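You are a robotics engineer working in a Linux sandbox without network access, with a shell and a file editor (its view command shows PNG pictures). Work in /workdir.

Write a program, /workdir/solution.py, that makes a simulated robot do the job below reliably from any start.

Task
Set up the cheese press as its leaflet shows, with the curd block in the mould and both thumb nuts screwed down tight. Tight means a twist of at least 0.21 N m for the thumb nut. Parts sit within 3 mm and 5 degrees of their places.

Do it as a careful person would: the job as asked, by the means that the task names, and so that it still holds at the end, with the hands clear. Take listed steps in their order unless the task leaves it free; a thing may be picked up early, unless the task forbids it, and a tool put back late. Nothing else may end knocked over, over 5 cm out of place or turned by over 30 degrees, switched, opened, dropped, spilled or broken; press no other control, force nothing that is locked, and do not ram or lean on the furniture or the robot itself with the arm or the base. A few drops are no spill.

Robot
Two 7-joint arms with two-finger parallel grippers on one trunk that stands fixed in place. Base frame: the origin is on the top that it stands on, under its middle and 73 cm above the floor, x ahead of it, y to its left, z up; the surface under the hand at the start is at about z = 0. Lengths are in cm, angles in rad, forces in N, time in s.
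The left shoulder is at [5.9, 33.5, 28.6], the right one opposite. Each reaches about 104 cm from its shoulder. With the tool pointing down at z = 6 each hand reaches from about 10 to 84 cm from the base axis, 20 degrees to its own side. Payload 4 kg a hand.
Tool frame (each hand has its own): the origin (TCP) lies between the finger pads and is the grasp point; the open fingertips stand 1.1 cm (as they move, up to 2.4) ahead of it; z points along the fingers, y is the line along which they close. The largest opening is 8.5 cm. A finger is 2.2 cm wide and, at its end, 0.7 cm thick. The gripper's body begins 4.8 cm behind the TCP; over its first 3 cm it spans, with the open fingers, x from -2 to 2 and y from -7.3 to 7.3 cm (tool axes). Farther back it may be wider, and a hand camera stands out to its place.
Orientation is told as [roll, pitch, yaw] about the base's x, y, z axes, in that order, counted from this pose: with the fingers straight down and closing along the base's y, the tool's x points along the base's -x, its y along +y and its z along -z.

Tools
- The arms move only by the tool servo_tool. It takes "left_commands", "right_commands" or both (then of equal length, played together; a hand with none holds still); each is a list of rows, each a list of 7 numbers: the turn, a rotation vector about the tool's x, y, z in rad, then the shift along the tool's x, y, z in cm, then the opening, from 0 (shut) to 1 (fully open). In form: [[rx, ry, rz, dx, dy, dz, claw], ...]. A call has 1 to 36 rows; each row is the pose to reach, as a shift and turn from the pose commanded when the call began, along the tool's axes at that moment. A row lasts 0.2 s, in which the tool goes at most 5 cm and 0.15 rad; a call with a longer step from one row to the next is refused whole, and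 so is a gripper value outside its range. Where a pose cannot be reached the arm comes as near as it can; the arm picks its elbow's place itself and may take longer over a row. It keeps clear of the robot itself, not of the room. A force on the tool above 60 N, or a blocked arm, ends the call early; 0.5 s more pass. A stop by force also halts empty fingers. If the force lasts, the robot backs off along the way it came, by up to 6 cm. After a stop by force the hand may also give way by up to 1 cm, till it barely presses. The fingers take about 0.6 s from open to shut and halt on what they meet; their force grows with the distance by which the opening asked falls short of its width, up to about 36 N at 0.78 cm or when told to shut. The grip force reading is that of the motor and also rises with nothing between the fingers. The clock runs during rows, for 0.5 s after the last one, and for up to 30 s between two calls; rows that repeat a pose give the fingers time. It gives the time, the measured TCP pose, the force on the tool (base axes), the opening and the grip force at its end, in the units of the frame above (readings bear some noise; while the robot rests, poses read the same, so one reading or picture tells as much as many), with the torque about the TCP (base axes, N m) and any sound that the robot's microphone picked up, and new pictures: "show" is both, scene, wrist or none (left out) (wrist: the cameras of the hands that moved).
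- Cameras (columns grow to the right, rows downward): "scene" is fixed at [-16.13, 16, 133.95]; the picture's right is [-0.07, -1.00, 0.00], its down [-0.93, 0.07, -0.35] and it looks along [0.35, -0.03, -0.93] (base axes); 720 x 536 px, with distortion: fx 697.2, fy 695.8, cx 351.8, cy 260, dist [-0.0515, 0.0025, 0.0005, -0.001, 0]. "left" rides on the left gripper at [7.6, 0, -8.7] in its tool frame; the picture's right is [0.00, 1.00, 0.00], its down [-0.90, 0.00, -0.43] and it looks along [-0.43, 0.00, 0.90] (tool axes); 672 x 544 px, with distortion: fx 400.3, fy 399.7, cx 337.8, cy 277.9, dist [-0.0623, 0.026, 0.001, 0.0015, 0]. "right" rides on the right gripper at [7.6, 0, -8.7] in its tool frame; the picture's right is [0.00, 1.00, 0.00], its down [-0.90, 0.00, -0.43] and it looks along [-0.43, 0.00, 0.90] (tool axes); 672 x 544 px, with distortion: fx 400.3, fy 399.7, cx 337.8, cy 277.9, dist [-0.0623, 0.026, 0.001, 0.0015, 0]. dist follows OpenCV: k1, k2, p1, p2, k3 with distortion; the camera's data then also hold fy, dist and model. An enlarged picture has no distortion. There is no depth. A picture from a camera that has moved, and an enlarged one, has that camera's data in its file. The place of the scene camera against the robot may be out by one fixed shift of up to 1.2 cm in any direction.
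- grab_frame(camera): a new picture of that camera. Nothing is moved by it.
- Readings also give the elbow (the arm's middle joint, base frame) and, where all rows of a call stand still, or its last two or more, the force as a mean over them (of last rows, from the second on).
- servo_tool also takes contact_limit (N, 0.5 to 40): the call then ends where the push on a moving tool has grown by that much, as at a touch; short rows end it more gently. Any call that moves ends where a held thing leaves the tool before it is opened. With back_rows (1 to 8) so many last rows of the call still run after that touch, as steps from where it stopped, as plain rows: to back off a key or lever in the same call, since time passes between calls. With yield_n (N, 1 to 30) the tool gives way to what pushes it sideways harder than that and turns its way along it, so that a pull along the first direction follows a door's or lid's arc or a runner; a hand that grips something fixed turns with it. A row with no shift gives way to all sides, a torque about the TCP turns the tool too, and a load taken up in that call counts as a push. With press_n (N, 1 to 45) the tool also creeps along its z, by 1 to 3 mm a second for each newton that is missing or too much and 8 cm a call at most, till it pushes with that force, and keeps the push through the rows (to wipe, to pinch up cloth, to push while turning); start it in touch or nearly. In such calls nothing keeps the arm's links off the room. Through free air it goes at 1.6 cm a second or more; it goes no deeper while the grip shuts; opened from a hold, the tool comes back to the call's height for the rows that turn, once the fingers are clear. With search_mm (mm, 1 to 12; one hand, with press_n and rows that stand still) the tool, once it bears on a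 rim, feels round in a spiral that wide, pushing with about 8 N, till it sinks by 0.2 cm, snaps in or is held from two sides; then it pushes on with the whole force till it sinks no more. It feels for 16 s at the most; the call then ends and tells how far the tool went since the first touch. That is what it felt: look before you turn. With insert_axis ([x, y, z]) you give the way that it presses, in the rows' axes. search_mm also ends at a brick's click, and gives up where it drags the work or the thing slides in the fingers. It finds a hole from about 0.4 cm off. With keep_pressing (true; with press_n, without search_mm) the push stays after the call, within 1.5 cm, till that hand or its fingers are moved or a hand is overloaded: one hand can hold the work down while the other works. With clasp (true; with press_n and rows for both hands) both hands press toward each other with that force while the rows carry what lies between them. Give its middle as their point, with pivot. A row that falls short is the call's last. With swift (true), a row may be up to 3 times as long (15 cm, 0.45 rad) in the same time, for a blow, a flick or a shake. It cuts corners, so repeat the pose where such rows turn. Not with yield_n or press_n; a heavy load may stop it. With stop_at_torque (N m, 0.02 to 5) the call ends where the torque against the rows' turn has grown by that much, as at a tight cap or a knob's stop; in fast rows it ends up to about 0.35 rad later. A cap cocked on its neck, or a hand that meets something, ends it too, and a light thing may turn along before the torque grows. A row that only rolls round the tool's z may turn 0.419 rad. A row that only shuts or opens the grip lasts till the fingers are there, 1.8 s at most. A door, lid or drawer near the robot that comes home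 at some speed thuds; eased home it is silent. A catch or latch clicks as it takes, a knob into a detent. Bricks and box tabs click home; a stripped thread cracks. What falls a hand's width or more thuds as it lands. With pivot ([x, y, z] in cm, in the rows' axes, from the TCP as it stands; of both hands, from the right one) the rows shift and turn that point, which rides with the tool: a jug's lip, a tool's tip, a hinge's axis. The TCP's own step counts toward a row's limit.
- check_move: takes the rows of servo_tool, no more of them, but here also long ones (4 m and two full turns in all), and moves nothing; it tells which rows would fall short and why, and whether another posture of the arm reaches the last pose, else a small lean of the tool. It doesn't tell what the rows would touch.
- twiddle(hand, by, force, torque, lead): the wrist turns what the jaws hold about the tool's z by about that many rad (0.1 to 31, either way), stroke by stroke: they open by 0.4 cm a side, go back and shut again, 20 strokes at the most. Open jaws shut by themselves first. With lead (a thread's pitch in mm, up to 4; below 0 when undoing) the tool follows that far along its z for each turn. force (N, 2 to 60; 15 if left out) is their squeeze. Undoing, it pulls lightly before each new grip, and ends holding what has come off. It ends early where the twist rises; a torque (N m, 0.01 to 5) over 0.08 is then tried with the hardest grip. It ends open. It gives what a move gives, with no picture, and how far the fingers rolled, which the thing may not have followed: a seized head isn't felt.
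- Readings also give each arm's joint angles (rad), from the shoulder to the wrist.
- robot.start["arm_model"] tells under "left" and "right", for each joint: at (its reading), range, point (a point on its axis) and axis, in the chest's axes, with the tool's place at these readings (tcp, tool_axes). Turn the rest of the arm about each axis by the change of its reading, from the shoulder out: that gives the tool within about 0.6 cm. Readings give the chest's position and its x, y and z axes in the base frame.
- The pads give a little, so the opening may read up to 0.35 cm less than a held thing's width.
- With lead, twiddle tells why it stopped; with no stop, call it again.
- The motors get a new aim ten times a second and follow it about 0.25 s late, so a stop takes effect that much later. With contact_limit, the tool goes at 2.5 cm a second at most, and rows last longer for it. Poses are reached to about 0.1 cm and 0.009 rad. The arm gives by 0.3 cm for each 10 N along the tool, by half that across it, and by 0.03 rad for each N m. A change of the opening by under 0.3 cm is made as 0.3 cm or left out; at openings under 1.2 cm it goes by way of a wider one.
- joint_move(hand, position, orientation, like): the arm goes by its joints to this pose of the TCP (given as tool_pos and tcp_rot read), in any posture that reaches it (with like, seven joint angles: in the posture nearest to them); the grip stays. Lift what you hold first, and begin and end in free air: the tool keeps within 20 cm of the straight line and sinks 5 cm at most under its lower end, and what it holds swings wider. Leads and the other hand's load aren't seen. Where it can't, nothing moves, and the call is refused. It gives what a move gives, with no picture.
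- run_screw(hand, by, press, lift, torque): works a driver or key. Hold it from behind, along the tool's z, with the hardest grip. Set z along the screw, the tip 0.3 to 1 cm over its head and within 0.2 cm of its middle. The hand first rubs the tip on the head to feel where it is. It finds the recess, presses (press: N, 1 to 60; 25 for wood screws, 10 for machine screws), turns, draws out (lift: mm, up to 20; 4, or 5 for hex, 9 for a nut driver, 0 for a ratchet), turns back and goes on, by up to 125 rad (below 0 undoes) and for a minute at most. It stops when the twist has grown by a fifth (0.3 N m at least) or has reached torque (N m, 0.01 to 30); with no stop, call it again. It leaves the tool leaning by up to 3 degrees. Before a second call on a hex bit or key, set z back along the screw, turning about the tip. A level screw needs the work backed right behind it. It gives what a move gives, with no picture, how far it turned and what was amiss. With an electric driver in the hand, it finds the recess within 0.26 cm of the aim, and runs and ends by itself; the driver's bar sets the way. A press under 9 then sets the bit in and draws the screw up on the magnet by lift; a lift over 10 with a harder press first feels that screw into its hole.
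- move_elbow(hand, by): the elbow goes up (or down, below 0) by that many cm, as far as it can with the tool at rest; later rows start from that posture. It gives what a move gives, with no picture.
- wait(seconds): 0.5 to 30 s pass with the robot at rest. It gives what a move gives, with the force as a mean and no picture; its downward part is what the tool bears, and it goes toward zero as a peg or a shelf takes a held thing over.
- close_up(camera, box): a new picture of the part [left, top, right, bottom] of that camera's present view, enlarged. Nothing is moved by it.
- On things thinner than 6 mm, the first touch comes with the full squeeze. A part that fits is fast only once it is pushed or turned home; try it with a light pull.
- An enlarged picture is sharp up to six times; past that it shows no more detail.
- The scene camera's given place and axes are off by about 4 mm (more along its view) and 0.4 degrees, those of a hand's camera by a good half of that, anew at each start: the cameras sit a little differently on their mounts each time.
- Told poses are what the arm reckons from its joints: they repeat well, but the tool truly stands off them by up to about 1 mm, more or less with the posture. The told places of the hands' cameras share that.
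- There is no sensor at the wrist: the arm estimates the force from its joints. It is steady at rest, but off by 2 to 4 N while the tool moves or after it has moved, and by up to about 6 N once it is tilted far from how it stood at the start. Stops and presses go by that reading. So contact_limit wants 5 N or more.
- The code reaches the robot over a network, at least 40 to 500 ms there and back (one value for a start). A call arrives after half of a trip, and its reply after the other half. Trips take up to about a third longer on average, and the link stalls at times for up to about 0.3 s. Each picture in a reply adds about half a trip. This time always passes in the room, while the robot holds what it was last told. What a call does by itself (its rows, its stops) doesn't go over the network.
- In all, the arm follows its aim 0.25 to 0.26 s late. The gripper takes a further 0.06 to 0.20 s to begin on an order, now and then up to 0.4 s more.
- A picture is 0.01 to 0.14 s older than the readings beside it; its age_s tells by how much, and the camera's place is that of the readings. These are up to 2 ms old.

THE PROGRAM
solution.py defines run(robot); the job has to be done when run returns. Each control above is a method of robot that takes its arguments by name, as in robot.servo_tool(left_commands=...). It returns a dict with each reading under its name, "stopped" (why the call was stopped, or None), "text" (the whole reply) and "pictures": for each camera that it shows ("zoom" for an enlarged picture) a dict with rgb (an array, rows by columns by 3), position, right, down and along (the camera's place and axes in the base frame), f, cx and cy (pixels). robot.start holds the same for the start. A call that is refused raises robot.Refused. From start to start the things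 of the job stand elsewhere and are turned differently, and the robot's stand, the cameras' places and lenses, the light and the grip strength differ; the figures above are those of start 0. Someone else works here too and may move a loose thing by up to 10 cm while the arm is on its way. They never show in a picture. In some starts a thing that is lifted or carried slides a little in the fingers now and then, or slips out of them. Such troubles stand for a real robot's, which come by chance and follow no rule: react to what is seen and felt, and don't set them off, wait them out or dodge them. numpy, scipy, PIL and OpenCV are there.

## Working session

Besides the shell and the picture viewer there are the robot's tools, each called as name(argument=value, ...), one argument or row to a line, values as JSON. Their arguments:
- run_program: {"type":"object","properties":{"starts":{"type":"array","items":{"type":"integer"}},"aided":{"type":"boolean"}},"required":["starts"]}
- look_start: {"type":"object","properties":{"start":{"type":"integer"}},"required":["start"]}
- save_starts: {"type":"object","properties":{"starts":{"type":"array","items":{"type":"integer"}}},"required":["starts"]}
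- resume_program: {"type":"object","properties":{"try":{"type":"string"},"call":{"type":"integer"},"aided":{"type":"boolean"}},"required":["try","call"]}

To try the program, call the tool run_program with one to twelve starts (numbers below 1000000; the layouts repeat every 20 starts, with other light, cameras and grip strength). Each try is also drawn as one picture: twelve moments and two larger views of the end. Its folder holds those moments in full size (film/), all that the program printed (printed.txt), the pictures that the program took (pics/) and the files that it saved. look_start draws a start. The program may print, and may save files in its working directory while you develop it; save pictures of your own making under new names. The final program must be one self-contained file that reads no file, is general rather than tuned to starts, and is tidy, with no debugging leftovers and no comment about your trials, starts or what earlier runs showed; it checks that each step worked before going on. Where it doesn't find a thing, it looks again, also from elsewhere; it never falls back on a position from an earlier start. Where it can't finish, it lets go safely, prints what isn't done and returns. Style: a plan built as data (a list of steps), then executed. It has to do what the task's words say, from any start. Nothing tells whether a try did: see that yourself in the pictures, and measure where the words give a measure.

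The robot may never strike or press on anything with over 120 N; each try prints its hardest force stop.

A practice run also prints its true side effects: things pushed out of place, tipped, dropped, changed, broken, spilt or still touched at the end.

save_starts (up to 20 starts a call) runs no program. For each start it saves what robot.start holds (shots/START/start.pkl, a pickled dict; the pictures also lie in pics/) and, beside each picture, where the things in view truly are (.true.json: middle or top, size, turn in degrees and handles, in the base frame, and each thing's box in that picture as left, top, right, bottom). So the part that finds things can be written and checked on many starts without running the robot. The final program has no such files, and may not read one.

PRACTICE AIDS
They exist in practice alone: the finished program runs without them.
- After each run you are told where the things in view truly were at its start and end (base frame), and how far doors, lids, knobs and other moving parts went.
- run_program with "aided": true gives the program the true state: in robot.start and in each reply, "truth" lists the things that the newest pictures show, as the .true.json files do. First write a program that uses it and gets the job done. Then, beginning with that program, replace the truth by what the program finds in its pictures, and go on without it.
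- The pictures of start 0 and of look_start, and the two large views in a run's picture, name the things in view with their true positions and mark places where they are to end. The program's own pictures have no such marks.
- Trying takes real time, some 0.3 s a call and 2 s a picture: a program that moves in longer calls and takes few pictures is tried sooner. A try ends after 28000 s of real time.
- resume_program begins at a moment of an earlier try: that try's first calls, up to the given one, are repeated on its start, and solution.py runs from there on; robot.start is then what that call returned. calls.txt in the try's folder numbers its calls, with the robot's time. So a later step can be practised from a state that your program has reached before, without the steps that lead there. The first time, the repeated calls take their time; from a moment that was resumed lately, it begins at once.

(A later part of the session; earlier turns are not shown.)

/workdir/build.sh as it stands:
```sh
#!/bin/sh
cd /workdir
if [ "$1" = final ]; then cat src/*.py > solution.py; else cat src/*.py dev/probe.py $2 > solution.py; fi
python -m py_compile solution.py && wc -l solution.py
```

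```bash
cd /workdir && ./build.sh && (timeout 500 python dev/t_mc.py NUT down 20 1 v > /tmp/mc1.txt 2>&1 & timeout 500 python dev/t_mc.py NUT side 20 2 v > /tmp/mc2.txt 2>&1; wait); cut -c1-200 /tmp/mc1.txt /tmp/mc2.txt
```

```text
1674 solution.py
039_start58 [29.5 -5. ] base [40.5 19. ] [-0. -0. -1.] ['l7.6 55>35 t90 [38. -5.]', 'r2.5 36>54 t0 HOME'] 20s
039_start59 [ 12.9 -21.8] base [40.5  4. ] [-0. -0. -1.] ['r12.5 36>36 t180 [25. 24.]', 'l8.3 36>54 t90 [ 24. -16.]', 'r2.5 36>54 t0 HOME'] 39s
039_start56 [25.  -5.1] base [40.5 23.9] [-0. -0. -1.] ['l8.5 55>35 t90 [43. 53.]', 'l3.1 36>54 t0 HOME'] 18s
038_start14 [ 24.  -12.2] base [35.5  8.9] [-0. -0. -1.] ['l8.1 55>35 t90 [ 29. -13.]', 'r2.4 36>54 t0 HOME'] 20s
039_start59 [  7.2 -18.1] base [40.6  4.1] [-0. -0. -1.] ['l8.2 55>35 t90 [25. 25.]', 'r3.3 36>54 t0 HOME'] 16s
038_start12 [32.7 -1.3] base [40.5 13.9] [-0. -0. -1.] ['r7.5 55>35 t90 [34. -8.]', 'l2.6 36>54 t0 HOME'] 22s
039_start58 [ 13.8 -20.6] base [40.5 19. ] [-0. -0. -1.] ['l8.8 55>35 t90 [24. -9.]', 'r2.8 36>54 t0 HOME'] 20s
038_start41 [26.  10.2] base [40.4 24. ] [-0. -0. -1.] ['r7.4 55>35 t90 [38.  2.]', 'r2.6 36>54 t0 HOME'] 19s
038_start12 [ 18.4 -24. ] base [40.5 13.9] [-0. -0. -1.] ['r10.0 36>54 t90 [ 45. -15.]', 'r2.4 36>54 t0 HOME'] 20s
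039_start56 [23.6 -1.1] base [40.5 24.1] [-0. -0. -1.] ['r9.1 36>54 t90 [45. -3.]', 'r3.9 36>54 t0 HOME'] 18s
038_start48 [17.7 -7.3] base [40.4 14.1] [-0. -0. -1.] ['l7.9 55>35 t90 [24. -8.]', 'r2.5 36>54 t0 HOME'] 24s
038_start41 [23.6 -1.6] base [40.4 24. ] [-0. -0. -1.] ['r8.8 36>54 t90 [44. -3.]', 'r3.8 36>54 t0 HOME'] 20s
039_start50 [18.7 -3.8] base [40.5 24. ] [-0. -0. -1.] ['r9.6 36>54 t90 [40. -3.]', 'r3.7 36>54 t0 HOME'] 19s
039_start53 [30.5 12.6] base [40.4 24. ] [-0. -0. -1.] ['r7.7 55>35 t90 [40.  2.]', 'r2.8 36>54 t0 HOME'] 21s
038_start14 [23.8  5.5] base [35.5  8.9] [-0. -0. -1.] ['l8.1 36>54 t90 [ 29. -13.]', 'r2.4 36>54 t0 HOME'] 20s
039_start58 [26.3  2. ] base [40.5 19. ] [-0. -0. -1.] ['r8.8 36>54 t90 [38. -4.]', 'r2.5 36>54 t0 HOME'] 22s
039_start56 [25.   9.7] base [40.5 23.9] [-0. -0. -1.] ['r7.9 55>35 t90 [43. -1.]', 'r3.3 36>54 t0 HOME'] 18s
039_start59 [31.7 -4.7] base [40.6  4.1] [-0. -0. -1.] ['l8.4 55>35 t90 [37. 27.]', 'l2.7 36>54 t0 HOME'] 22s
038_start48 [34.6  1. ] base [40.4 14.1] [-0. -0. -1.] ['r7.4 55>35 t90 [25. -7.]', 'r2.4 36>54 t0 HOME'] 27s
039_start53 [35.1 -6.2] base [40.4 24. ] [-0. -0. -1.] ['l7.8 55>35 t90 [34. -4.]', 'r2.9 36>54 t0 HOME'] 22s
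['NUT', 'down', '20', '1', 'v'] fails 0 427s
038_start41 [ 22.5 -13.8] base [40.5 24. ] [0.9 0.5 0. ] ['r4.7 36>54 t0 HOME'] 1s
038_start48 [25.7 -5.6] base [40.3 14.1] [ 0.7 -0.7  0. ] ['r2.4 36>54 t0 HOME'] 1s
038_start14 [20.9  6. ] base [35.5  8.9] [-0.5 -0.9  0. ] ['r6.8 35>35 t90 [ 30. -14.]', 'r2.4 36>54 t0 HOME'] 20s
039_start56 [18.3 -2.3] base [40.5 23.9] [1. 0. 0.] ['r2.9 36>54 t0 HOME'] 1s
038_start48 [32.5  6.6] base [40.3 14.1] [ 0.7 -0.7  0. ] ['FAIL'] 24s
038_start48 [24.9 -9.3] base [40.3 14.1] [-0.9  0.5  0. ] ['l5.5 0>0 t90 [ 38. -11.]', 'l2.3 36>54 t0 HOME'] 20s
039_start53 [32.5 14. ] base [40.4 24. ] [-0.5 -0.9  0. ] ['l3.1 36>54 t0 HOME'] 1s
038_start48 [ 24.4 -14.4] base [40.3 14.1] [-1.   0.3  0. ] ['l3.5 36>54 t0 HOME'] 1s
039_start56 [17.1 -9.5] base [40.5 23.9] [0. 1. 0.] ['r2.8 36>54 t0 HOME'] 1s
038_start41 [23.7  7.2] base [40.4 24. ] [1.  0.3 0. ] ['r4.0 36>54 t0 HOME'] 1s
039_start51 [28.8 -8.3] base [35.5 14. ] [ 1.  -0.3  0. ] ['r2.5 36>54 t0 HOME'] 1s
039_start50 [14.9  5.2] base [40.5 24. ] [1. 0. 0.] ['r2.6 36>54 t0 HOME'] 1s
038_start48 [25.2 -7.7] base [40.3 14.1] [-0. -1.  0.] ['l5.1 0>0 t90 [40. -9.]', 'l2.3 36>54 t0 HOME'] 21s
039_start58 [23.  -8.3] base [40.5 19. ] [0. 1. 0.] ['r2.5 36>54 t0 HOME'] 1s
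038_start12 [26.1 -2.6] base [40.5 14. ] [ 0.3 -1.   0. ] ['r2.9 36>54 t0 HOME'] 1s
038_start41 [31.6  2.3] base [40.4 24. ] [-0. -1.  0.] ['l5.4 0>0 t90 [40.  2.]', 'l2.5 36>54 t0 HOME'] 21s
039_start50 [ 31.5 -12.1] base [40.5 24. ] [ 0.3 -1.   0. ] ['r4.9 36>54 t0 HOME'] 1s
039_start58 [ 26.6 -11.1] base [40.5 19. ] [-1.  -0.3  0. ] ['l4.2 36>54 t0 HOME'] 1s
039_start58 [29.4 -2.8] base [40.5 19. ] [-0.9  0.5  0. ] ['r2.5 36>54 t0 HOME'] 1s
038_start12 [23.1  1.3] base [40.5 13.9] [0.9 0.5 0. ] ['r5.6 0>0 t90 [ 43. -15.]', 'r2.4 36>54 t0 HOME'] 23s
['NUT', 'side', '20', '2', 'v'] fails 1 138s
```

run_program(
  starts=[52,60,63,55,64,65],
  aided=true,
)

```text
start 52: the program ran to its end; ended at 1450 s after 381 calls; force stops 0; side effects: none; picture: runs/040_start52/film.png
truly, at the start (base frame, cm): whey dish middle [44.5, 34.0, 1.9], turned -90.0 degrees; draining stand middle [28.6, 39.7, 2.2], turned 114.0 degrees; cheese mould middle [47.1, -3.0, 3.8], turned 89.0 degrees; curd block middle [44.0, -16.0, 3.0], turned -123.0 degrees; mould lid middle [38.9, -4.0, 2.4], turned -134.0 degrees; pressing block middle [35.1, -16.2, 3.0], turned -25.0 degrees; cross bar middle [25.5, 14.0, 3.0], turned -90.0 degrees; spacer collar middle [30.6, 7.1, 1.6], turned -48.0 degrees; spacer collar middle [31.4, -6.6, 1.6], turned -5.0 degrees; thumb nut middle [24.2, -6.0, 1.8], turned -90.0 degrees; cheese press base middle [40.5, 14.0, 10.3], turned -90.0 degrees; blue work board middle [37.0, 14.0, 1.1], turned -90.0 degrees; cheese press leaflet middle [64.5, 14.0, 13.3], turned -90.0 degrees; teal t-shirt middle [38.8, -31.1, 3.2], its own corners (two of the hem, then the upper outer ends) [[30.9, -31.5, 0.1], [38.1, -30.7, 0.1], [43.7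, -40.9, 0.1], [33.3, -23.4, 0.1]], the middle of its top edge [47.2, -33.3, 0.5], 20% lying open; lid middle [66.5, -28.0, 16.7], turned -90.0 degrees
truly, at the end (base frame, cm): whey dish middle [40.4, 14.0, 4.8], turned -91.0 degrees; draining stand middle [40.5, 14.0, 5.5], turned 40.0 degrees; cheese mould middle [40.6, 14.0, 7.6], turned 89.0 degrees; mould lid middle [40.5, 14.0, 10.2], turned -134.0 degrees; pressing block middle [40.5, 13.9, 12.4], turned -127.0 degrees; cross bar middle [40.4, 14.1, 15.2], turned -90.0 degrees; spacer collar middle [40.4, 6.8, 16.7], turned -142.0 degrees; spacer collar middle [40.5, 21.3, 16.6], turned 42.0 degrees; thumb nut middle [40.5, 21.2, 17.9], turned 82.0 degrees; thumb nut middle [40.5, 6.8, 18.0], turned 113.0 degrees; teal t-shirt middle [38.8, -31.1, 3.2], its own corners (two of the hem, then the upper outer ends) [[30.9, -31.5, 0.1], [38.1, -30.7, 0.1], [43.7, -40.9, 0.1], [33.3, -23.4, 0.1]], the middle of its top edge [47.2, -33.3, 0.5], 20% lying open; red napkin middle [36.5, 64.8, 1.7], its own corners [[34.4, 75.2, 0.1], [27.2, 63.5, 0.5], [35.6, 50.4, 2.6], [46.7, 70.4, 0.1]], 35% lying open; lid middle [66.5, 71.0, 16.7], turned -90.0 degrees
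The cheese press is set up and both thumb nuts are tight.

start 60: the program ran to its end; ended at 1571 s after 466 calls; force stops 0; side effects: none; picture: runs/040_start60/film.png
truly, at the start (base frame, cm): whey dish middle [46.8, 36.3, 1.9], turned 77.0 degrees; draining stand middle [25.3, 31.6, 2.2], turned 148.0 degrees; cheese mould middle [45.5, -1.5, 3.8], turned -90.0 degrees; curd block middle [40.2, -13.9, 3.0], turned -169.0 degrees; mould lid middle [36.5, -1.5, 2.4], turned -90.0 degrees; pressing block middle [57.5, -15.8, 1.9], turned -104.0 degrees; cross bar middle [25.5, 14.0, 3.0], turned -90.0 degrees; spacer collar middle [13.6, -1.1, 0.6], turned 30.0 degrees; spacer collar middle [29.5, -6.5, 1.6], turned -90.0 degrees; thumb nut middle [17.3, -6.8, 0.8], turned 125.0 degrees; thumb nut middle [18.9, -13.8, 0.8], turned 45.0 degrees; lid middle [66.5, -28.0, 16.7], turned -90.0 degrees; cheese press base middle [40.5, 14.0, 10.3], turned -90.0 degrees; cheese press leaflet middle [64.5, 14.0, 13.3], turned -90.0 degrees; lid middle [66.5, 56.0, 16.7], turned -90.0 degrees; blue work board middle [37.0, 14.0, 1.1], turned -90.0 degrees
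truly, at the end (base frame, cm): whey dish middle [40.4, 14.0, 4.8], turned 63.0 degrees; draining stand middle [40.5, 14.1, 5.5], turned 43.0 degrees; cheese mould middle [40.5, 14.0, 7.6], turned -93.0 degrees; mould lid middle [40.5, 14.0, 10.2], turned -60.0 degrees; pressing block middle [40.5, 14.0, 12.4], turned 85.0 degrees; cross bar middle [40.5, 14.0, 15.2], turned -91.0 degrees; spacer collar middle [40.5, 21.3, 16.6], turned 32.0 degrees; spacer collar middle [40.4, 6.8, 16.7], turned -71.0 degrees; thumb nut middle [40.5, 6.8, 18.0], turned 109.0 degrees; thumb nut middle [40.5, 21.2, 17.9], turned 151.0 degrees; teal t-shirt middle [38.8, -31.1, 3.2], its own corners (two of the hem, then the upper outer ends) [[30.9, -31.5, 0.1], [38.1, -30.7, 0.1], [43.7, -40.9, 0.1], [33.3, -23.4, 0.1]], the middle of its top edge [47.2, -33.3, 0.5], 20% lying open; red napkin middle [36.5, 64.8, 1.7], its own corners [[34.4, 75.2, 0.1], [27.2, 63.5, 0.5], [35.6, 50.4, 2.6], [46.7, 70.4, 0.1]], 35% lying open; lid middle [66.5, 56.0, 16.7], turned -90.0 degrees; lid middle [66.5, 71.0, 16.7], turned -90.0 degrees
mould into the stand: the fingers met something on their way to the mould
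pressing block over the lid's knob: the pressing block has slipped
The cheese press is set up and both thumb nuts are tight.

start 63: the program ran to its end; ended at 1403 s after 395 calls; force stops 0; side effects: none; picture: runs/040_start63/film.png
truly, at the start (base frame, cm): whey dish middle [44.5, 34.0, 1.9], turned -90.0 degrees; draining stand middle [27.5, 34.8, 2.2], turned -7.0 degrees; cheese mould middle [48.9, -2.6, 3.8], turned -27.0 degrees; curd block middle [36.1, -14.0, 3.0], turned 166.0 degrees; mould lid middle [37.4, -4.7, 2.4], turned 8.0 degrees; pressing block middle [53.2, -14.9, 3.0], turned -166.0 degrees; cross bar middle [25.5, 14.0, 3.0], turned -90.0 degrees; spacer collar middle [14.2, 5.8, 0.6], turned -81.0 degrees; spacer collar middle [13.1, -6.6, 0.6], turned -115.0 degrees; thumb nut middle [25.0, -7.4, 1.8], turned 94.0 degrees; thumb nut middle [17.3, -20.1, 0.8], turned -107.0 degrees; lid middle [66.5, -28.0, 16.7], turned -90.0 degrees; cheese press base middle [40.5, 14.0, 10.3], turned -90.0 degrees; blue work board middle [37.0, 14.0, 1.1], turned -90.0 degrees; cheese press leaflet middle [64.5, 14.0, 13.3], turned -90.0 degrees; teal t-shirt middle [38.8, -31.0, 3.2], its own corners (two of the hem, then the upper outer ends) [[30.9, -31.5, 0.1], [38.1, -30.7, 0.1], [43.7, -40.9, 0.1], [33.3, -23.4, 0.1]], the middle of its top edge [47.2, -33.3, 0.5], 20% lying open
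truly, at the end (base frame, cm): whey dish middle [40.4, 14.0, 4.8], turned -89.0 degrees; draining stand middle [40.5, 14.0, 5.5], turned -67.0 degrees; cheese mould middle [40.5, 14.1, 7.6], turned -27.0 degrees; mould lid middle [40.4, 14.0, 10.2], turned 9.0 degrees; pressing block middle [40.4, 14.1, 12.4], turned -136.0 degrees; cross bar middle [40.4, 14.1, 15.2], turned -90.0 degrees; spacer collar middle [40.5, 21.2, 16.6], turned 161.0 degrees; spacer collar middle [40.5, 6.9, 16.7], turned -27.0 degrees; thumb nut middle [40.5, 21.2, 17.9], turned -90.0 degrees; thumb nut middle [40.5, 6.8, 18.0], turned -47.0 degrees; teal t-shirt middle [38.8, -31.0, 3.2], its own corners (two of the hem, then the upper outer ends) [[30.9, -31.5, 0.1], [38.1, -30.7, 0.1], [43.7, -40.9, 0.1], [33.3, -23.4, 0.1]], the middle of its top edge [47.2, -33.3, 0.5], 20% lying open; red napkin middle [36.5, 64.8, 1.7], its own corners [[34.4, 75.2, 0.1], [27.1, 63.6, 0.5], [35.6, 50.4, 2.6], [46.7, 70.4, 0.1]], 35% lying open; lid middle [66.5, -43.0, 16.7], turned -90.0 degrees; lid middle [66.5, -28.0, 16.7], turned -90.0 degrees
The cheese press is set up and both thumb nuts are tight.

start 55: the program ran to its end; ended at 1459 s after 414 calls; force stops 0; side effects: none; picture: runs/040_start55/film.png
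truly, at the start (base frame, cm): whey dish middle [44.5, 34.0, 1.9], turned -90.0 degrees; draining stand middle [30.3, 37.9, 2.2], turned -50.0 degrees; cheese mould middle [48.2, -6.2, 3.8], turned -104.0 degrees; curd block middle [55.1, -15.8, 2.6], turned 13.0 degrees; mould lid middle [36.5, -1.5, 2.4], turned -90.0 degrees; pressing block middle [47.1, -16.1, 3.0], turned 137.0 degrees; cross bar middle [25.5, 14.0, 3.0], turned -90.0 degrees; spacer collar middle [26.6, -1.0, 1.6], turned -15.0 degrees; spacer collar middle [13.8, -6.1, 0.6], turned -20.0 degrees; thumb nut middle [24.2, -6.0, 1.8], turned -90.0 degrees; thumb nut middle [19.0, -17.3, 0.8], turned 64.0 degrees; cheese press leaflet middle [64.6, 15.5, 13.3], turned -90.0 degrees; lid middle [66.5, -28.0, 16.7], turned -90.0 degrees; cheese press base middle [40.5, 14.0, 10.3], turned -90.0 degrees; teal t-shirt middle [38.8, -31.0, 3.2], its own corners (two of the hem, then the upper outer ends) [[30.9, -31.5, 0.1], [38.1, -30.7, 0.1], [43.7, -40.9, 0.1], [33.3, -23.4, 0.1]], the middle of its top edge [47.2, -33.3, 0.5], 20% lying open; blue work board middle [37.0, 14.0, 1.1], turned -90.0 degrees
truly, at the end (base frame, cm): whey dish middle [40.4, 14.0, 4.8], turned -152.0 degrees; draining stand middle [40.6, 14.0, 5.5], turned -126.0 degrees; cheese mould middle [40.6, 14.1, 7.6], turned -103.0 degrees; mould lid middle [40.6, 14.1, 10.2], turned -60.0 degrees; pressing block middle [40.6, 14.1, 12.4], turned 106.0 degrees; cross bar middle [40.4, 14.1, 15.2], turned -90.0 degrees; spacer collar middle [40.5, 6.8, 16.7], turned -10.0 degrees; spacer collar middle [40.4, 21.3, 16.6], turned 60.0 degrees; thumb nut middle [40.5, 21.2, 17.9], turned 84.0 degrees; thumb nut middle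 [40.5, 6.8, 18.0], turned 19.0 degrees; teal t-shirt middle [38.8, -31.0, 3.2], its own corners (two of the hem, then the upper outer ends) [[30.9, -31.5, 0.1], [38.1, -30.7, 0.1], [43.7, -40.9, 0.1], [33.3, -23.4, 0.1]], the middle of its top edge [47.2, -33.3, 0.5], 20% lying open; red napkin middle [36.5, 64.8, 1.7], its own corners [[34.4, 75.2, 0.1], [27.1, 63.6, 0.5], [35.6, 50.4, 2.6], [46.7, 70.4, 0.1]], 35% lying open; lid middle [66.5, 56.0, 16.7], turned -90.0 degrees; lid middle [66.5, -28.0, 16.7], turned -90.0 degrees
whey dish between the pins of the base: the whey dish is not between the fingers
The cheese press is set up and both thumb nuts are tight.

start 64: the program ran to its end; ended at 1542 s after 402 calls; force stops 0; side effects: none; picture: runs/040_start64/film.png
truly, at the start (base frame, cm): whey dish middle [39.5, 29.0, 1.9], turned -90.0 degrees; draining stand middle [23.1, 34.8, 2.2], turned 168.0 degrees; cheese mould middle [42.3, -9.5, 3.8], turned -147.0 degrees; curd block middle [39.1, -18.2, 3.0], turned -166.0 degrees; mould lid middle [31.5, -6.5, 2.4], turned -90.0 degrees; pressing block middle [29.6, -14.3, 3.0], turned 104.0 degrees; cross bar middle [20.5, 9.0, 3.0], turned -90.0 degrees; spacer collar middle [25.1, -8.8, 1.6], turned 171.0 degrees; spacer collar middle [19.1, -10.7, 1.6], turned -57.0 degrees; thumb nut middle [12.5, -11.7, 0.8], turned 102.0 degrees; thumb nut middle [14.7, -17.2, 1.0], turned 22.0 degrees; lid middle [61.5, -33.0, 16.7], turned -90.0 degrees; cheese press leaflet middle [59.5, 9.0, 13.3], turned -90.0 degrees; cheese press base middle [35.5, 9.0, 10.3], turned -90.0 degrees; teal t-shirt middle [33.8, -36.0, 3.2], its own corners (two of the hem, then the upper outer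 ends) [[25.9, -36.5, 0.1], [33.1, -35.7, 0.1], [38.7, -45.9, 0.1], [28.3, -28.4, 0.1]], the middle of its top edge [42.2, -38.3, 0.5], 20% lying open; glass storage jar middle [61.5, -33.0, 8.2], turned -90.0 degrees
truly, at the end (base frame, cm): whey dish middle [35.5, 9.1, 4.8], turned -91.0 degrees; draining stand middle [35.6, 9.1, 5.5], turned 152.0 degrees; cheese mould middle [35.6, 9.1, 7.6], turned -147.0 degrees; mould lid middle [35.6, 9.2, 10.2], turned -59.0 degrees; pressing block middle [35.5, 9.1, 12.4], turned 148.0 degrees; cross bar middle [35.4, 9.0, 15.2], turned -90.0 degrees; spacer collar middle [35.4, 1.9, 16.7], turned 158.0 degrees; spacer collar middle [35.5, 16.3, 16.6], turned 52.0 degrees; thumb nut middle [35.5, 16.2, 17.9], turned -148.0 degrees; thumb nut middle [35.5, 1.8, 18.0], turned -73.0 degrees; teal t-shirt middle [33.8, -36.0, 3.2], its own corners (two of the hem, then the upper outer ends) [[25.9, -36.5, 0.1], [33.1, -35.7, 0.1], [38.7, -45.9, 0.1], [28.3, -28.4, 0.1]], the middle of its top edge [42.2, -38.3, 0.5], 20% lying open; red napkin middle [31.5, 59.8, 1.7], its own corners [[29.4, 70.2, 0.1], [22.1, 58.6, 0.5], [30.6, 45.4, 2.6], [41.7, 65.4, 0.1]], 35% lying open; lid middle [61.5, -33.0, 16.7], turned -90.0 degrees; lid middle [61.5, 51.0, 16.7], turned -90.0 degrees; lid middle [61.5, 66.0, 16.7], turned -90.0 degrees; glass storage jar middle [61.5, -33.0, 8.2], turned -90.0 degrees
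The cheese press is set up and both thumb nuts are tight.

start 65: the program ran to its end; ended at 1397 s after 459 calls; force stops 0; side effects: none; picture: runs/040_start65/film.png
truly, at the start (base frame, cm): whey dish middle [39.5, 29.0, 1.9], turned -90.0 degrees; draining stand middle [21.9, 31.0, 2.2], turned -90.0 degrees; cheese mould middle [40.5, -6.5, 3.8], turned -90.0 degrees; curd block middle [36.2, -17.6, 3.0], turned 123.0 degrees; mould lid middle [31.5, -6.5, 2.4], turned -90.0 degrees; pressing block middle [52.6, -15.6, 1.9], turned 95.0 degrees; cross bar middle [20.5, 9.0, 3.0], turned -90.0 degrees; spacer collar middle [22.6, -6.1, 1.6], turned 162.0 degrees; spacer collar middle [24.5, -11.5, 1.6], turned -90.0 degrees; thumb nut middle [11.8, -11.3, 0.8], turned 7.0 degrees; thumb nut middle [14.2, -21.1, 0.9], turned -6.0 degrees; lid middle [61.5, -33.0, 16.7], turned -90.0 degrees; cheese press leaflet middle [59.5, 9.0, 13.3], turned -90.0 degrees; glass storage jar middle [61.5, -33.0, 8.2], turned -90.0 degrees; lid middle [61.5, -48.0, 16.7], turned -90.0 degrees; cheese press base middle [35.5, 9.0, 10.3], turned -90.0 degrees
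truly, at the end (base frame, cm): whey dish middle [35.6, 9.0, 4.9], turned -89.0 degrees; draining stand middle [35.6, 9.0, 5.6], turned -120.0 degrees; cheese mould middle [35.5, 9.0, 7.7], turned -96.0 degrees; mould lid middle [35.5, 9.0, 10.3], turned -60.0 degrees; pressing block middle [35.5, 9.0, 12.5], turned 102.0 degrees; cross bar middle [35.5, 9.0, 15.3], turned -90.0 degrees; thumb nut middle [20.1, -9.0, 2.6], turned 90.0 degrees; thumb nut middle [14.2, -21.0, 0.9], turned -7.0 degrees; teal t-shirt middle [33.8, -36.0, 3.2], its own corners (two of the hem, then the upper outer ends) [[25.9, -36.5, 0.1], [33.1, -35.7, 0.1], [38.7, -45.9, 0.1], [28.3, -28.4, 0.1]], the middle of its top edge [42.2, -38.3, 0.5], 20% lying open; red napkin middle [31.5, 59.8, 1.7], its own corners [[29.4, 70.2, 0.1], [22.1, 58.6, 0.5], [30.6, 45.4, 2.6], [41.7, 65.4, 0.1]], 35% lying open; lid middle [61.5, -33.0, 16.7], turned -90.0 degrees; lid middle [61.5, 51.0, 16.7], turned -90.0 degrees; lid middle [61.5, 66.0, 16.7], turned -90.0 degrees; glass storage jar middle [61.5, -33.0, 8.2], turned -90.0 degrees; glass storage jar middle [61.5, 51.0, 8.2], turned -90.0 degrees; glass storage jar middle [61.5, 66.0, 8.2], turned -90.0 degrees
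thumb nut onto a rod: the left hand was stopped: stopped in row 4 (left hand): the held thing left the tool; the commanded pose is now the measured one
thumb nut onto a rod: the left hand was stopped: stopped in row 3 (left hand): the held thing left the tool; the commanded pose is now the measured one
thumb nut onto a rod: the left hand was stopped: stopped in row 7 (left hand): the held thing left the tool; the commanded pose is now the measured one
thumb nut onto a rod: the left hand was stopped: a pose on the way is out of its reach
thumb nut onto a rod: the left hand was stopped: a pose on the way is out of its reach
thumb nut onto a rod: the left hand was stopped: a pose on the way is out of its reach
thumb nut onto a rod: the left hand was stopped: a pose on the way is out of its reach
thumb nut onto a rod: the left hand was stopped: a pose on the way is out of its reach
Stopped, as 8 tries failed. Not done: thumb nut onto a rod; thumb nut onto a rod; run a thumb nut down; run a thumb nut down; tighten a thumb nut; tighten a thumb nut; make sure that a thumb nut is still tight; make sure that a thumb nut is still tight; take the hands clear.
```

```bash
cd /workdir && cat dev/lg.sh; grep -n "left the tool" runs/040_start65/log.txt | cut -c1-150; wc -l runs/040_start65/log.txt; python dev/rep.py 040
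```

```text
#!/bin/sh
# lg.sh run from to : compact log
awk -v a=${2:-0} -v b=${3:-99999} '{n=substr($1,2)+0; if(n>=a&&n<=b) print}' /workdir/runs/$1/log.txt | sed -e 's/ ttilt 0//; s/ tilt 0//; s/ dyaw -\?0.0//; s/, /,/g; s/stopped in row/row/; s/the force on the tool changed by as much as was asked.* F/F/' | cut -c1-${4:-170}
101:[237 t608]   STOP servo_tool stopped in row 4 (left hand): the held thing left the tool; the commanded pose is now the  F [-2.1, 0.5, -1.3]
110:[272 t722]   STOP servo_tool stopped in row 3 (left hand): the held thing left the tool; the commanded pose is now the  F [-1.3, 1.6, -1.2]
119:[307 t837]   STOP servo_tool stopped in row 7 (left hand): the held thing left the tool; the commanded pose is now the  F [-3.2, -0.6, -0.9]
171 runs/040_start65/log.txt
040_start52 378 t1439 |  | tw 3.1 3.1 0.4T 0.5T 3.1 2.2T 0.0T 3.1 0.0T 0.0T 3.1 0.0T 0.0T 3.1
040_start55 410 t1446 | 42:!whey:take whey dish is not between fingers 235:replan-thumb | tw 3.1 3.1 0.0T 0.0T 3.1 3.1 0.0T 0.4T 3.1 0.0T 0.0T 3.1 0.0T 0.0T 3.1
040_start60 463 t1558 | 80:!mould:take fingers met something on their way to mould 162:relay-pressing 191:!pressing:watch_load pressing block has slipped | tw 3.1 3.1 0.3T 0.0T 3.1 0.7T 0.0T 3.1 0.0T 0.0T 3.1 0.2T 0.0T 3.1
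040_start63 390 t1386 | 249:blocked-thumb(1.29) | tw 3.1 3.1 0.7T 0.0T 3.1 3.1 0.0T 0.0T 3.1 0.0T 0.0T 3.1 0.0T 0.0T 3.1
040_start64 399 t1529 | 226:blocked-thumb(1.42) 234:blocked-thumb(1.49) | tw 3.1 3.1 0.5T 0.0T 0.0T 0.9T 0.0T 2.7T 0.0T 0.0T 0.0T 0.0T 0.0T 0.0T
040_start65 455 t1380 | 130:relay-pressing 259:relay-thumb 294:relay-thumb 330:relay-thumb 335:REACH 335:!thumb:take left hand was stopped: a pose on way is out of its reach  336:REACH 354:relay-thumb 358:REACH 358:!thumb:take left hand was stopped: a pose on way is out of its reach  359:REACH 377:relay-thumb 380:REACH 380:!thumb:take left hand was stopped: a pose on way is out of its reach  381:REACH 400:relay-thumb 424:REACH 424:!thumb:take left hand was stopped: a pose on way is out of its reach  425:REACH 454:REACH 454:!thumb:take left hand was stopped: a pose on way is out of its reach  455:REACH | tw 
```

View /workdir/runs/040_start65/film.png

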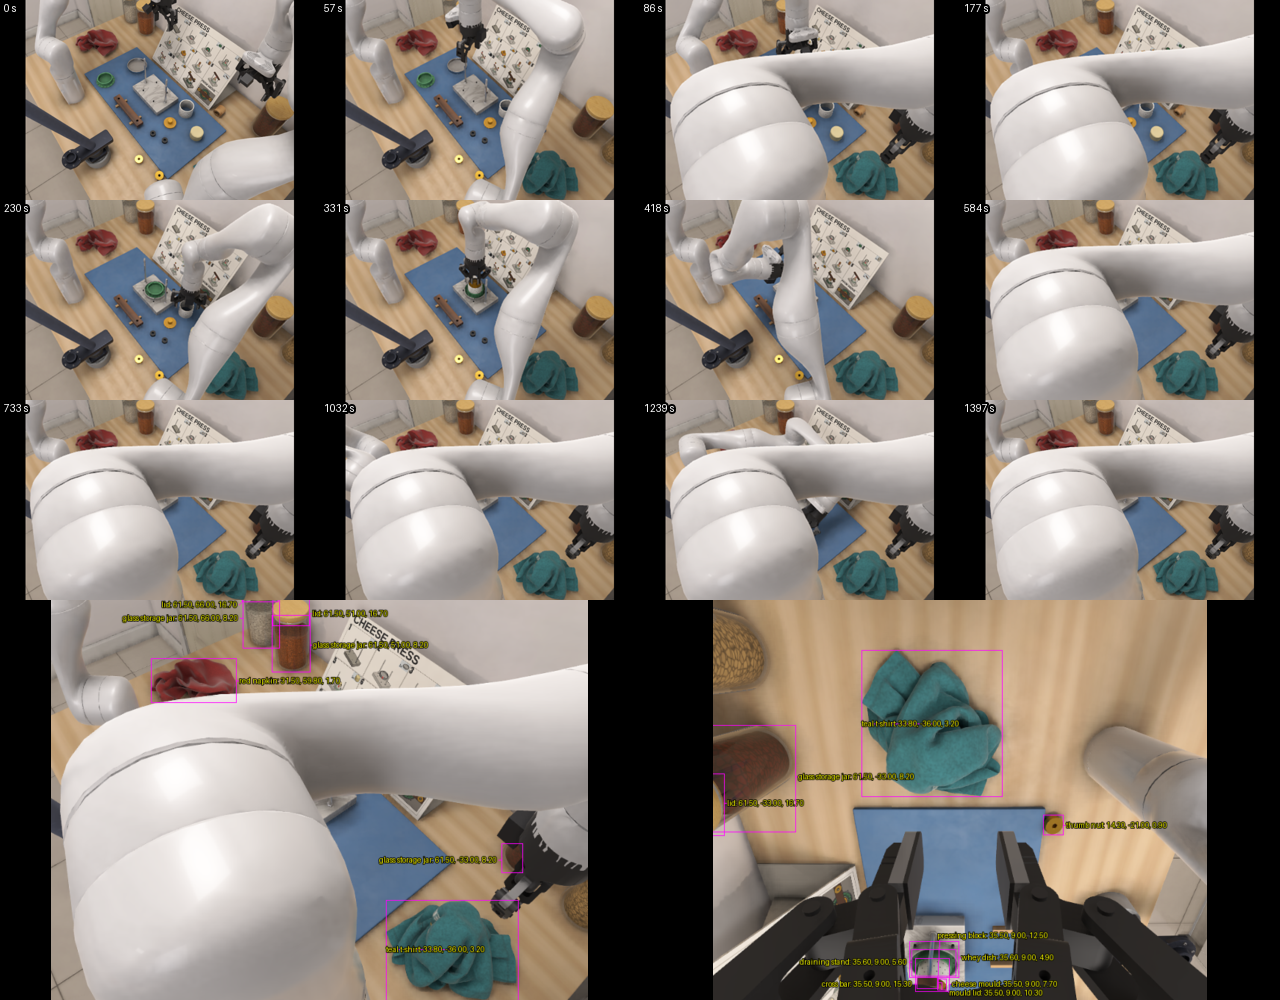

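```bash
cd /workdir && dev/lg.sh 040_start65 222 385 230
```

```text
[224 t573]   base  [0.11,0.05,-7.83] dyaw -0.2 0.73 0.61/51/0.05
[224 t573]   seated True collar at [35.6,16.3,16.7] err [0.08,0.06,-0.01] 0.86/35/0.06
[224 t573]  confirm collar at [35.6,16.3,16.7] err [0.08,0.06,-0.01] off [-0.05,0.02,-0.0]
[224 t573] CHOOSE thumb nut left cost 1.6 yaw 150>135 lean 0>0 to [35.6,1.8,18.1] direct
[230 t594]   follow True thumb nut at [11.7,-11.3,0.7] err [-0.09,0.01,-0.06] 0.76/86/0.28 0.45/227/0.01 +17
[236 t606]  take True w 3.12 23.2 0.59/88/0.29 +1 j3 -0.881
[237 t608]   STOP servo_tool row 4 (left hand): the held thing left the tool; the commanded pose is now the  F [-2.1,0.5,-1.3]
[239 t612]  hand freed
[250 t637]  BASE again base at [35.4,8.9,2.5] err [-0.06,-0.06,-7.83] dyaw -0.2 0.83/757/0.21 +4
[250 t637]  on press False False thumb nut at [15.2,-9.3,1.7] err [3.01,4.86,0.15] ttilt 90 0.23(0.06)/158/0.17 0.27(0.06)/156/1.18 0.18(0.04)/173/0.39 +2
[259 t664]   follow True thumb nut at [12.1,-14.2,1.6] tilt 90 err [-0.09,-0.0,-0.01] ttilt 90 0.12/158/0.32 0.12(0.05)/158/0.32 +48
[259 t664]  found again thumb nut at [12.1,-14.2,1.6] tilt 90 err [-0.09,-0.0,-0.01] ttilt 90
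[259 t664] CHOOSE thumb nut left cost 6.1 yaw 156>-135 lean 0>15 to [35.6,31.5,2.6] RELAY
[265 t708]   follow True thumb nut at [12.1,-14.2,1.6] tilt 90 err [-0.12,0.01,-0.01] ttilt 90 0.86/128/0.03 0.73/249/0.02 +21
[271 t720]  take True w 1.53 23.6 0.54/87/0.26 +1 j3 -0.899
[272 t722]   STOP servo_tool row 3 (left hand): the held thing left the tool; the commanded pose is now the  F [-1.3,1.6,-1.2]
[274 t726]  hand freed
[285 t751]  BASE again base at [35.4,9.0,2.5] err [-0.07,-0.04,-7.83] dyaw -0.1 0.80/775/0.02 +4
[285 t751]  on press False False thumb nut at [12.4,-13.5,0.7] err [0.69,0.42,-0.86] ttilt 90 0.26(0.07)/161/0.16 0.30(0.07)/158/1.24 0.25(0.06)/174/0.55 +2
[294 t778]   follow True thumb nut at [11.6,-13.9,1.6] tilt 90 err [-0.1,0.01,-0.01] ttilt 90 0.30/130/0.36 0.30/130/0.36 +43
[294 t778]  found again thumb nut at [11.6,-13.9,1.6] tilt 90 err [-0.1,0.01,-0.01] ttilt 90
[294 t778] CHOOSE thumb nut left cost 6.1 yaw 160>-135 lean 0>15 to [35.6,31.5,2.6] RELAY
[300 t822]   follow True thumb nut at [11.7,-13.9,1.6] tilt 90 err [-0.04,0.02,-0.01] ttilt 90 0.82/131/0.08 0.78/249/0.01 +21
[306 t834]  take True w 1.53 23.8 0.61/88/0.14 +1 j3 -2.478
[307 t837]   STOP servo_tool row 7 (left hand): the held thing left the tool; the commanded pose is now the  F [-3.2,-0.6,-0.9]
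[309 t840]  hand freed
[321 t871]  BASE again base at [35.4,9.0,2.5] err [-0.07,-0.04,-7.83] dyaw -0.2 0.80/774/0.01 +4
[321 t871]  on press False False thumb nut at [12.1,-13.1,0.7] err [1.2,5.24,-0.06] ttilt 180 0.20(0.05)/152/0.14 0.26(0.06)/171/0.62 0.21(0.05)/168/0.28 +2
[330 t899]   follow True thumb nut at [10.9,-18.2,0.7] tilt 180 err [0.01,0.07,-0.06] ttilt 180 0.05/131/0.18 0.05(0.03)/131/0.18 +32
[330 t899]  found again thumb nut at [10.9,-18.2,0.7] tilt 180 err [0.01,0.07,-0.06] ttilt 180
[330 t899] CHOOSE thumb nut left cost 9.9 yaw -33>0 lean 36>54 to [20.8,-9.0,2.6] RELAY
[335 t943]   REACH ["left hand out of reach,approached as far as the arm can: row 2 (row 2: the arm would meet the robot's body; short by 1.9 cm and 0.122 rad)"] [-0.335,-0.579,-1.742,2.278,-0.367,0.456,1.503]
[335 t943] TROUBLE in take the left hand was stopped: a pose on the way is out of its reach 
[336 t944]   REACH ["left hand out of reach,approached as far as the arm can: row 1 (row 1: the arm would meet the robot's body; short by 0.5 cm and 0.0 rad)"] [-0.314,-0.578,-1.723,2.276,-0.358,0.466,1.496]
[336 t944]  hand freed
[348 t972]  BASE again base at [35.4,8.9,2.5] err [-0.06,-0.05,-7.83] dyaw -0.2 0.78/871/0.02 +4
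[348 t972]  on press False False thumb nut at [10.9,-18.2,0.7] tilt 180 err [0.01,0.07,-0.06] ttilt 180 0.21(0.04)/227/0.14 0.22(0.04)/216/0.92 0.15(0.02)/246/0.33 +2
[354 t994]   follow True thumb nut at [10.9,-18.2,0.7] tilt 180 err [0.01,0.07,-0.06] ttilt 180 0.67/124/0.02 0.67/124/0.02 +44
[354 t994]  found again thumb nut at [10.9,-18.2,0.7] tilt 180 err [0.01,0.07,-0.06] ttilt 180
[354 t994] CHOOSE thumb nut left cost 10.9 yaw -32>0 lean 36>54 to [20.8,-9.0,2.6] RELAY
[358 t1032]   REACH ["left hand out of reach,approached as far as the arm can: row 1 (row 1: the arm would meet the robot's body; short by 0.7 cm and 0.052 rad)"] [-0.293,-0.583,-1.688,2.269,-0.377,0.51,1.463]
[358 t1032] TROUBLE in take the left hand was stopped: a pose on the way is out of its reach 
[359 t1032]   REACH ["left hand out of reach,approached as far as the arm can: row 1 (row 1: the arm would meet the robot's body; short by 0.3 cm and 0.0 rad)"] [-0.271,-0.579,-1.663,2.265,-0.368,0.524,1.456]
[359 t1032]  hand freed
[371 t1061]  BASE again base at [35.4,8.9,2.5] err [-0.07,-0.06,-7.83] dyaw -0.2 0.79/872/0.02 +4
[371 t1061]  on press False False thumb nut at [10.9,-18.2,0.7] tilt 180 err [0.01,0.07,-0.06] ttilt 180 0.17(0.03)/217/0.12 0.17(0.03)/221/0.90 0.18(0.03)/249/0.59 +2
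[377 t1083]   follow True thumb nut at [10.9,-18.2,0.7] tilt 180 err [0.02,0.06,-0.06] ttilt 180 0.70/123/0.04 0.70/123/0.04 +44
[377 t1083]  found again thumb nut at [10.9,-18.2,0.7] tilt 180 err [0.02,0.06,-0.06] ttilt 180
[377 t1083] CHOOSE thumb nut left cost 10.2 yaw -11>0 lean 36>54 to [20.8,-9.0,2.6] RELAY
[380 t1122]   REACH ["left hand out of reach,approached as far as the arm can: row 34 (row 34: the arm would meet the robot's body; short by 1.8 cm and 0.105 rad)"] [1.101,0.55,-1.047,2.142,1.012,1.204,-0.518]
[380 t1122] TROUBLE in take the left hand was stopped: a pose on the way is out of its reach 
[381 t1123]   REACH ["left hand out of reach,approached as far as the arm can: row 1 (row 1: the arm would meet the robot's body; short by 0.8 cm and 0.0 rad)"] [1.101,0.548,-1.047,2.143,1.012,1.203,-0.52]
[381 t1123]  hand freed
```

```bash
cd /workdir && cat dev/probe.py; sed -n 1,5p runs/040_start65/calls.txt; sed -n 228,242p runs/040_start65/calls.txt | cut -c1-200
```

```text
# ---- development probe
import time as _time
_N={'whey dish':'whey dish','draining stand':'draining stand','mould':'cheese mould','curd block':'curd block','lid':'mould lid','pressing block':'pressing block','cross bar':'cross bar','collar':'spacer collar','thumb nut':'thumb nut','base':'cheese press base'}
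_S=dict(truth=[],n=0,job=None,sights=[],seen={})
_log=open('log.txt','w')
def _p(*a):
    j=_S['job']; print(f"[{_S['n']} t{j.link.readings['time']:.0f}]",*a,file=_log,flush=True)
_r=lambda v,n=2:np.round(v,n).tolist()
_call=Link.call
def _c(self,control,**kw):
    r=_call(self,control,**kw); _S['n']+=1
    if control=='grab_frame':
        _S['truth']=r.get('truth',[]); _S['pic']=_S['n']
    if r.get('stopped'): _p('  STOP',control,r['stopped'][:90],'F',r.get(_S['job'].arm.side+'_force'))
    if 'out of reach' in r.get('text',''): _p('  REACH',[l[:200] for l in r['text'].split('\n') if 'out of reach' in l],r[_S['job'].arm.side+'_joint angles'])
    if r.get('sound') or 'sound' in r.get('text',''): _p('  SOUND',[l for l in r['text'].split('\n') if 'sound' in l])
    return r
Link.call=_c
def _err(part):
    T=[t for t in _S['truth'] if t['name']==_N[part.kind.name] and 'tilt' in t]
    s=f"{part.kind.name} at {_r(part.middle,1)} tilt {np.degrees(part.pose.tilt):.0f}"
    if T:
        t=min(T,key=lambda t:norm(part.middle-t['centre'])); s+=f" err {_r(part.middle-t['centre'])} ttilt {t['tilt']}"
        if not part.kind.round: s+=f" dyaw {(np.degrees(part.pose.yaw)-t['yaw']-90+90)%180-90:.1f}"
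    return s
_fit=fit; _sight=sight; _ev=[]
def fit(body,*a,**k):
    s=_fit(body,*a,**k); _S['sights'].append([body.pose,s,None]); return s
def sight(*a,**k):
    s=_sight(*a,**k); _S['sights'][-1][2]=s.score; return s
def _sc(n=4): return ' '.join(f"{s.score:.2f}{'' if c is None or c>s.score-.01 else '(%.2f)'%c}/{s.extent}/{norm(s.body.pose.pos-p.pos):.2f}" for p,s,c in _S['sights'][:n])+(f' +{len(_S["sights"])-n}' if len(_S['sights'])>n else '')
_look=Arm.look
def _l(self):
    import pickle
    v=_look(self); j=_S['job']; T=lambda p:(p.pos,p.rot)
    if j.scene:
        _ev.append(dict(call=_S['n'],side=self.side,tool=T(self.pose),w=self.read('grip_width'),seat=T(self.eye.seat),cast=self.eye.cast,offset=self.eye.offset,truth=_S['truth'],board=T(j.scene.bench.board.pose),
            parts=[(p.kind.name,T(p.pose),bool(p.seat)) for p in j.scene.parts],load=j.scene.parts.index(j.load) if j.load else None,in_hand=T(j.in_hand) if j.load else None,by=__import__('sys')._getframe(1).f_code.co_name))
        pickle.dump(_ev,open('events.pkl','wb'))
    return v
Arm.look=_l
def _wrap(cls,name,after):
    f=getattr(cls,name)
    def g(self,*a,**k):
        keep=_S['sights']; _S['sights']=[]
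        try: r=f(self,*a,**k)
        except Trouble as e:
            if not getattr(e,'told',0): _p('TROUBLE in',name,e,_sc()); e.told=1
            raise
        after(self,r,*a); _S['sights']=keep; return r
    setattr(cls,name,g)
_init=Job.__init__
def _i(self,robot): _S['job']=self; _init(self,robot)
Job.__init__=_i
_D=lambda x:int(round(np.degrees(x)))
def _tr(T):
    a,b=T.start@T.grasp,T.target@T.grasp
    return f"{T.arm.side} cost {T.cost:.1f} yaw {_D(split_rotation(a.rot)[0])}>{_D(split_rotation(b.rot)[0])} lean {180-_D(a.tilt)}>{180-_D(b.tilt)} to {_r(T.target.pos,1)}"
_wrap(Job,'survey',lambda s,r,*a:_p('survey',[(_r(x.eye.seat.pos),_r(x.eye.cast)) for x in s.arms],'; '.join(f"{p.kind.name} {_r(p.middle,1)} t{_D(p.pose.tilt)}" for p in s.scene.parts)))
_wrap(Job,'choose',lambda s,r,part,seat:_p('CHOOSE',part.kind.name,_tr(r[0]),'direct' if r[1] else 'RELAY'))
_wrap(Job,'take',lambda s,r,part,T:_p(' take',r,'w',s.arm.read('grip_width'),s.arm.read('grasp_force'),_sc(1),'j3',s.arm.read('joint angles')[2]))
_wrap(Job,'watch_load',lambda s,r,*a:_p('  load',_err(s.load),_sc()))
_wrap(Job,'lower',lambda s,r,*a:_p(f'  lower left {r:.2f} F',s.arm.read('force')))
_wrap(Job,'confirm',lambda s,r,part,seat:_p(' confirm',_err(part),'off',_r(part.pose.pos-s.scene.home(seat).pos)))
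_wrap(Job,'reach_nut',lambda s,r,nut:_p(' reach',s.arm.side,_err(nut),_sc()))
_wrap(Job,'twist',lambda s,r,nut,ang,T:_p(f' twist {ang:.1f}',T,r,s.link.readings['fingers rolled']))
_wrap(Job,'find_again',lambda s,r,part,seat:_p(' found again',_err(part)))
_wrap(Job,'free_hand',lambda s,r:_p(' hand freed'))
_wrap(Scene,'follow',lambda s,r,part,*a:_p('  follow',r,_err(part),_sc(2)))
_wrap(Scene,'follow_press',lambda s,r,v,seat:_p('  base',_err(s.base).split('err')[-1],'%.2f'%max(x[1].score for x in _S['sights'][:5]),(_S['sights'].__delitem__(slice(5)),_sc())[1]))
_wrap(Scene,'follow_seated',lambda s,r,part,v:_p('  seated',r,_err(part),_sc()))
PLAN=[replace(step,action=getattr(Job,step.action.__name__)) for step in PLAN]
_wrap(Scene,'find_base',lambda s,r,v:_p(' BASE again',_err(s.base),_sc(1)))
_wrap(Scene,'follow_on_press',lambda s,r,part,*a:_p(' on press',r,bool(part.seat),_err(part),_sc(3)))
1 1.4 s servo_tool
2 11.8 s joint_move
3 13.1 s servo_tool
4 25.4 s joint_move
5 27.1 s servo_tool
228 593.3 s servo_tool
229 594.4 s servo_tool
230 594.6 s grab_frame
231 597.9 s servo_tool
232 600.8 s servo_tool
233 601.9 s servo_tool
234 602.1 s grab_frame
235 604.4 s servo_tool
236 605.8 s servo_tool
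237 608.0 s servo_tool
238 609.4 s servo_tool
239 611.5 s servo_tool
240 618.4 s servo_tool
241 619.5 s servo_tool
242 624.2 s servo_tool
```

```bash
cd /workdir && ls runs/040_start65 | head; ls runs/040_start65/pics | sed -n 1,400p | tr '\n' ' ' | cut -c1-1500; echo; for d in runs/0[2-4]*_start*; do n=$(grep -c "left the tool" $d/log.txt 2>/dev/null); [ "$n" != 0 ] && echo "$d $(grep -B3 "STOP.*held thing left" $d/log.txt | grep -o "CHOOSE [a-z]*\|STOP servo_tool stopped in row [0-9]* (.\|take True w [0-9.]* [0-9.]*\|^\[[0-9]* t[0-9]*\]   STOP" | tr '\n' ' ' | sed 's/STOP servo_tool stopped in//g' | cut -c1-200)"; done 2>/dev/null | tail -50
```

```text
calls.txt
events.pkl
film
film.png
log.txt
pics
printed.txt
solution.py
000_left.json 000_left.png 000_right.json 000_right.png 000_scene.json 000_scene.png 008_left.json 008_left.png 010_left.json 010_left.png 014_right.json 014_right.png 016_right.json 016_right.png 020_right.json 020_right.png 024_right.json 024_right.png 028_right.json 028_right.png 036_left.json 036_left.png 040_left.json 040_left.png 044_left.json 044_left.png 052_left.json 052_left.png 056_left.json 056_left.png 062_left.json 062_left.png 069_left.json 069_left.png 075_right.json 075_right.png 080_right.json 080_right.png 086_right.json 086_right.png 093_right.json 093_right.png 096_right.json 096_right.png 101_right.json 101_right.png 106_right.json 106_right.png 113_right.json 113_right.png 117_right.json 117_right.png 121_right.json 121_right.png 129_right.json 129_right.png 137_right.json 137_right.png 140_right.json 140_right.png 144_right.json 144_right.png 149_right.json 149_right.png 156_right.json 156_right.png 160_right.json 160_right.png 164_right.json 164_right.png 170_right.json 170_right.png 179_right.json 179_right.png 183_right.json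 183_right.png 189_right.json 189_right.png 195_right.json 195_right.png 198_right.json 198_right.png 203_right.json 203_right.png 208_right.json 208_right.png 216_right.json 216_right.png 223_right.json 223_right.png 226_right.json 226_right.png 231_right.json 231_right.png 239_right.json 239_right.png 242_right.json 242_right.png 246_right.json 246_right.png 252_right.json 252_right.png 259_right.json 259_right.png 266_left.jso

runs/020_start19 CHOOSE collar [213 t475]   STOP 
runs/021_start19 
runs/023_start19 take True w 2.23 24.9 [276 t587]   STOP 
runs/024_start1 CHOOSE whey [45 t135]   STOP CHOOSE curd [146 t334]   STOP CHOOSE curd take True w 5.11 3.1 [176 t393]   STOP 
runs/024_start19 CHOOSE pressing take True w 3.8 24.5 [144 t337]   STOP 
runs/025_start1 
runs/026_start11 CHOOSE thumb take True w 3.2 23.8 [274 t645]   STOP 
runs/026_start15 CHOOSE thumb [228 t540]   STOP 
runs/026_start16 CHOOSE pressing take True w 3.72 26.6 [174 t435]   STOP 
runs/026_start3 CHOOSE whey take True w 0.4 26.0 [46 t143]   STOP CHOOSE pressing take True w 3.8 29.0 [172 t430]   STOP CHOOSE thumb take True w 3.2 29.1 [368 t922]   STOP CHOOSE thumb take True w 3.16 29.3 [400 t99
runs/027_start5 
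runs/028_start2 CHOOSE whey take True w 0.39 23.1 [46 t155]   STOP 
runs/028_start7 CHOOSE pressing take True w 3.72 28.8 [210 t567]   STOP 
runs/029_start2 CHOOSE whey take True w 0.39 23.2 [46 t155]   STOP 
runs/029_start6 CHOOSE draining take True w 7.2 26.6 [67 t188]   STOP CHOOSE collar take True w 2.24 26.8 [237 t572]   STOP 
runs/029_start9 CHOOSE whey [45 t140]   STOP CHOOSE thumb take True w 3.12 24.0 [267 t630]   STOP 
runs/030_start8 
runs/031_start8 
runs/032_start8 
runs/033_start8 
runs/034_start8 
runs/035_start10 
runs/036_start8 
runs/037_start10 
runs/038_start13 CHOOSE mould take True w 5.04 0.0 [87 t236]   STOP 
runs/038_start17 CHOOSE thumb take True w 3.19 21.6 [243 t576]   STOP 
runs/039_start50 CHOOSE collar [178 t483]   STOP CHOOSE thumb [272 t723]   STOP 
runs/039_start51 CHOOSE thumb [238 t621]   STOP 
runs/039_start52 CHOOSE curd take True w 5.13 3.6 [102 t282]   STOP CHOOSE thumb take True w 3.19 21.3 [282 t753]   STOP 
runs/039_start55 CHOOSE draining take True w 7.28 22.5 [64 t182]   STOP CHOOSE thumb take True w 3.2 23.3 [268 t662]   STOP 
runs/039_start60 CHOOSE curd [100 t272]   STOP 
runs/040_start65 CHOOSE thumb take True w 3.12 23.2 [237 t608]   STOP CHOOSE thumb take True w 1.53 23.6 [272 t722]   STOP CHOOSE thumb take True w 1.53 23.8 [307 t837]   STOP 
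```

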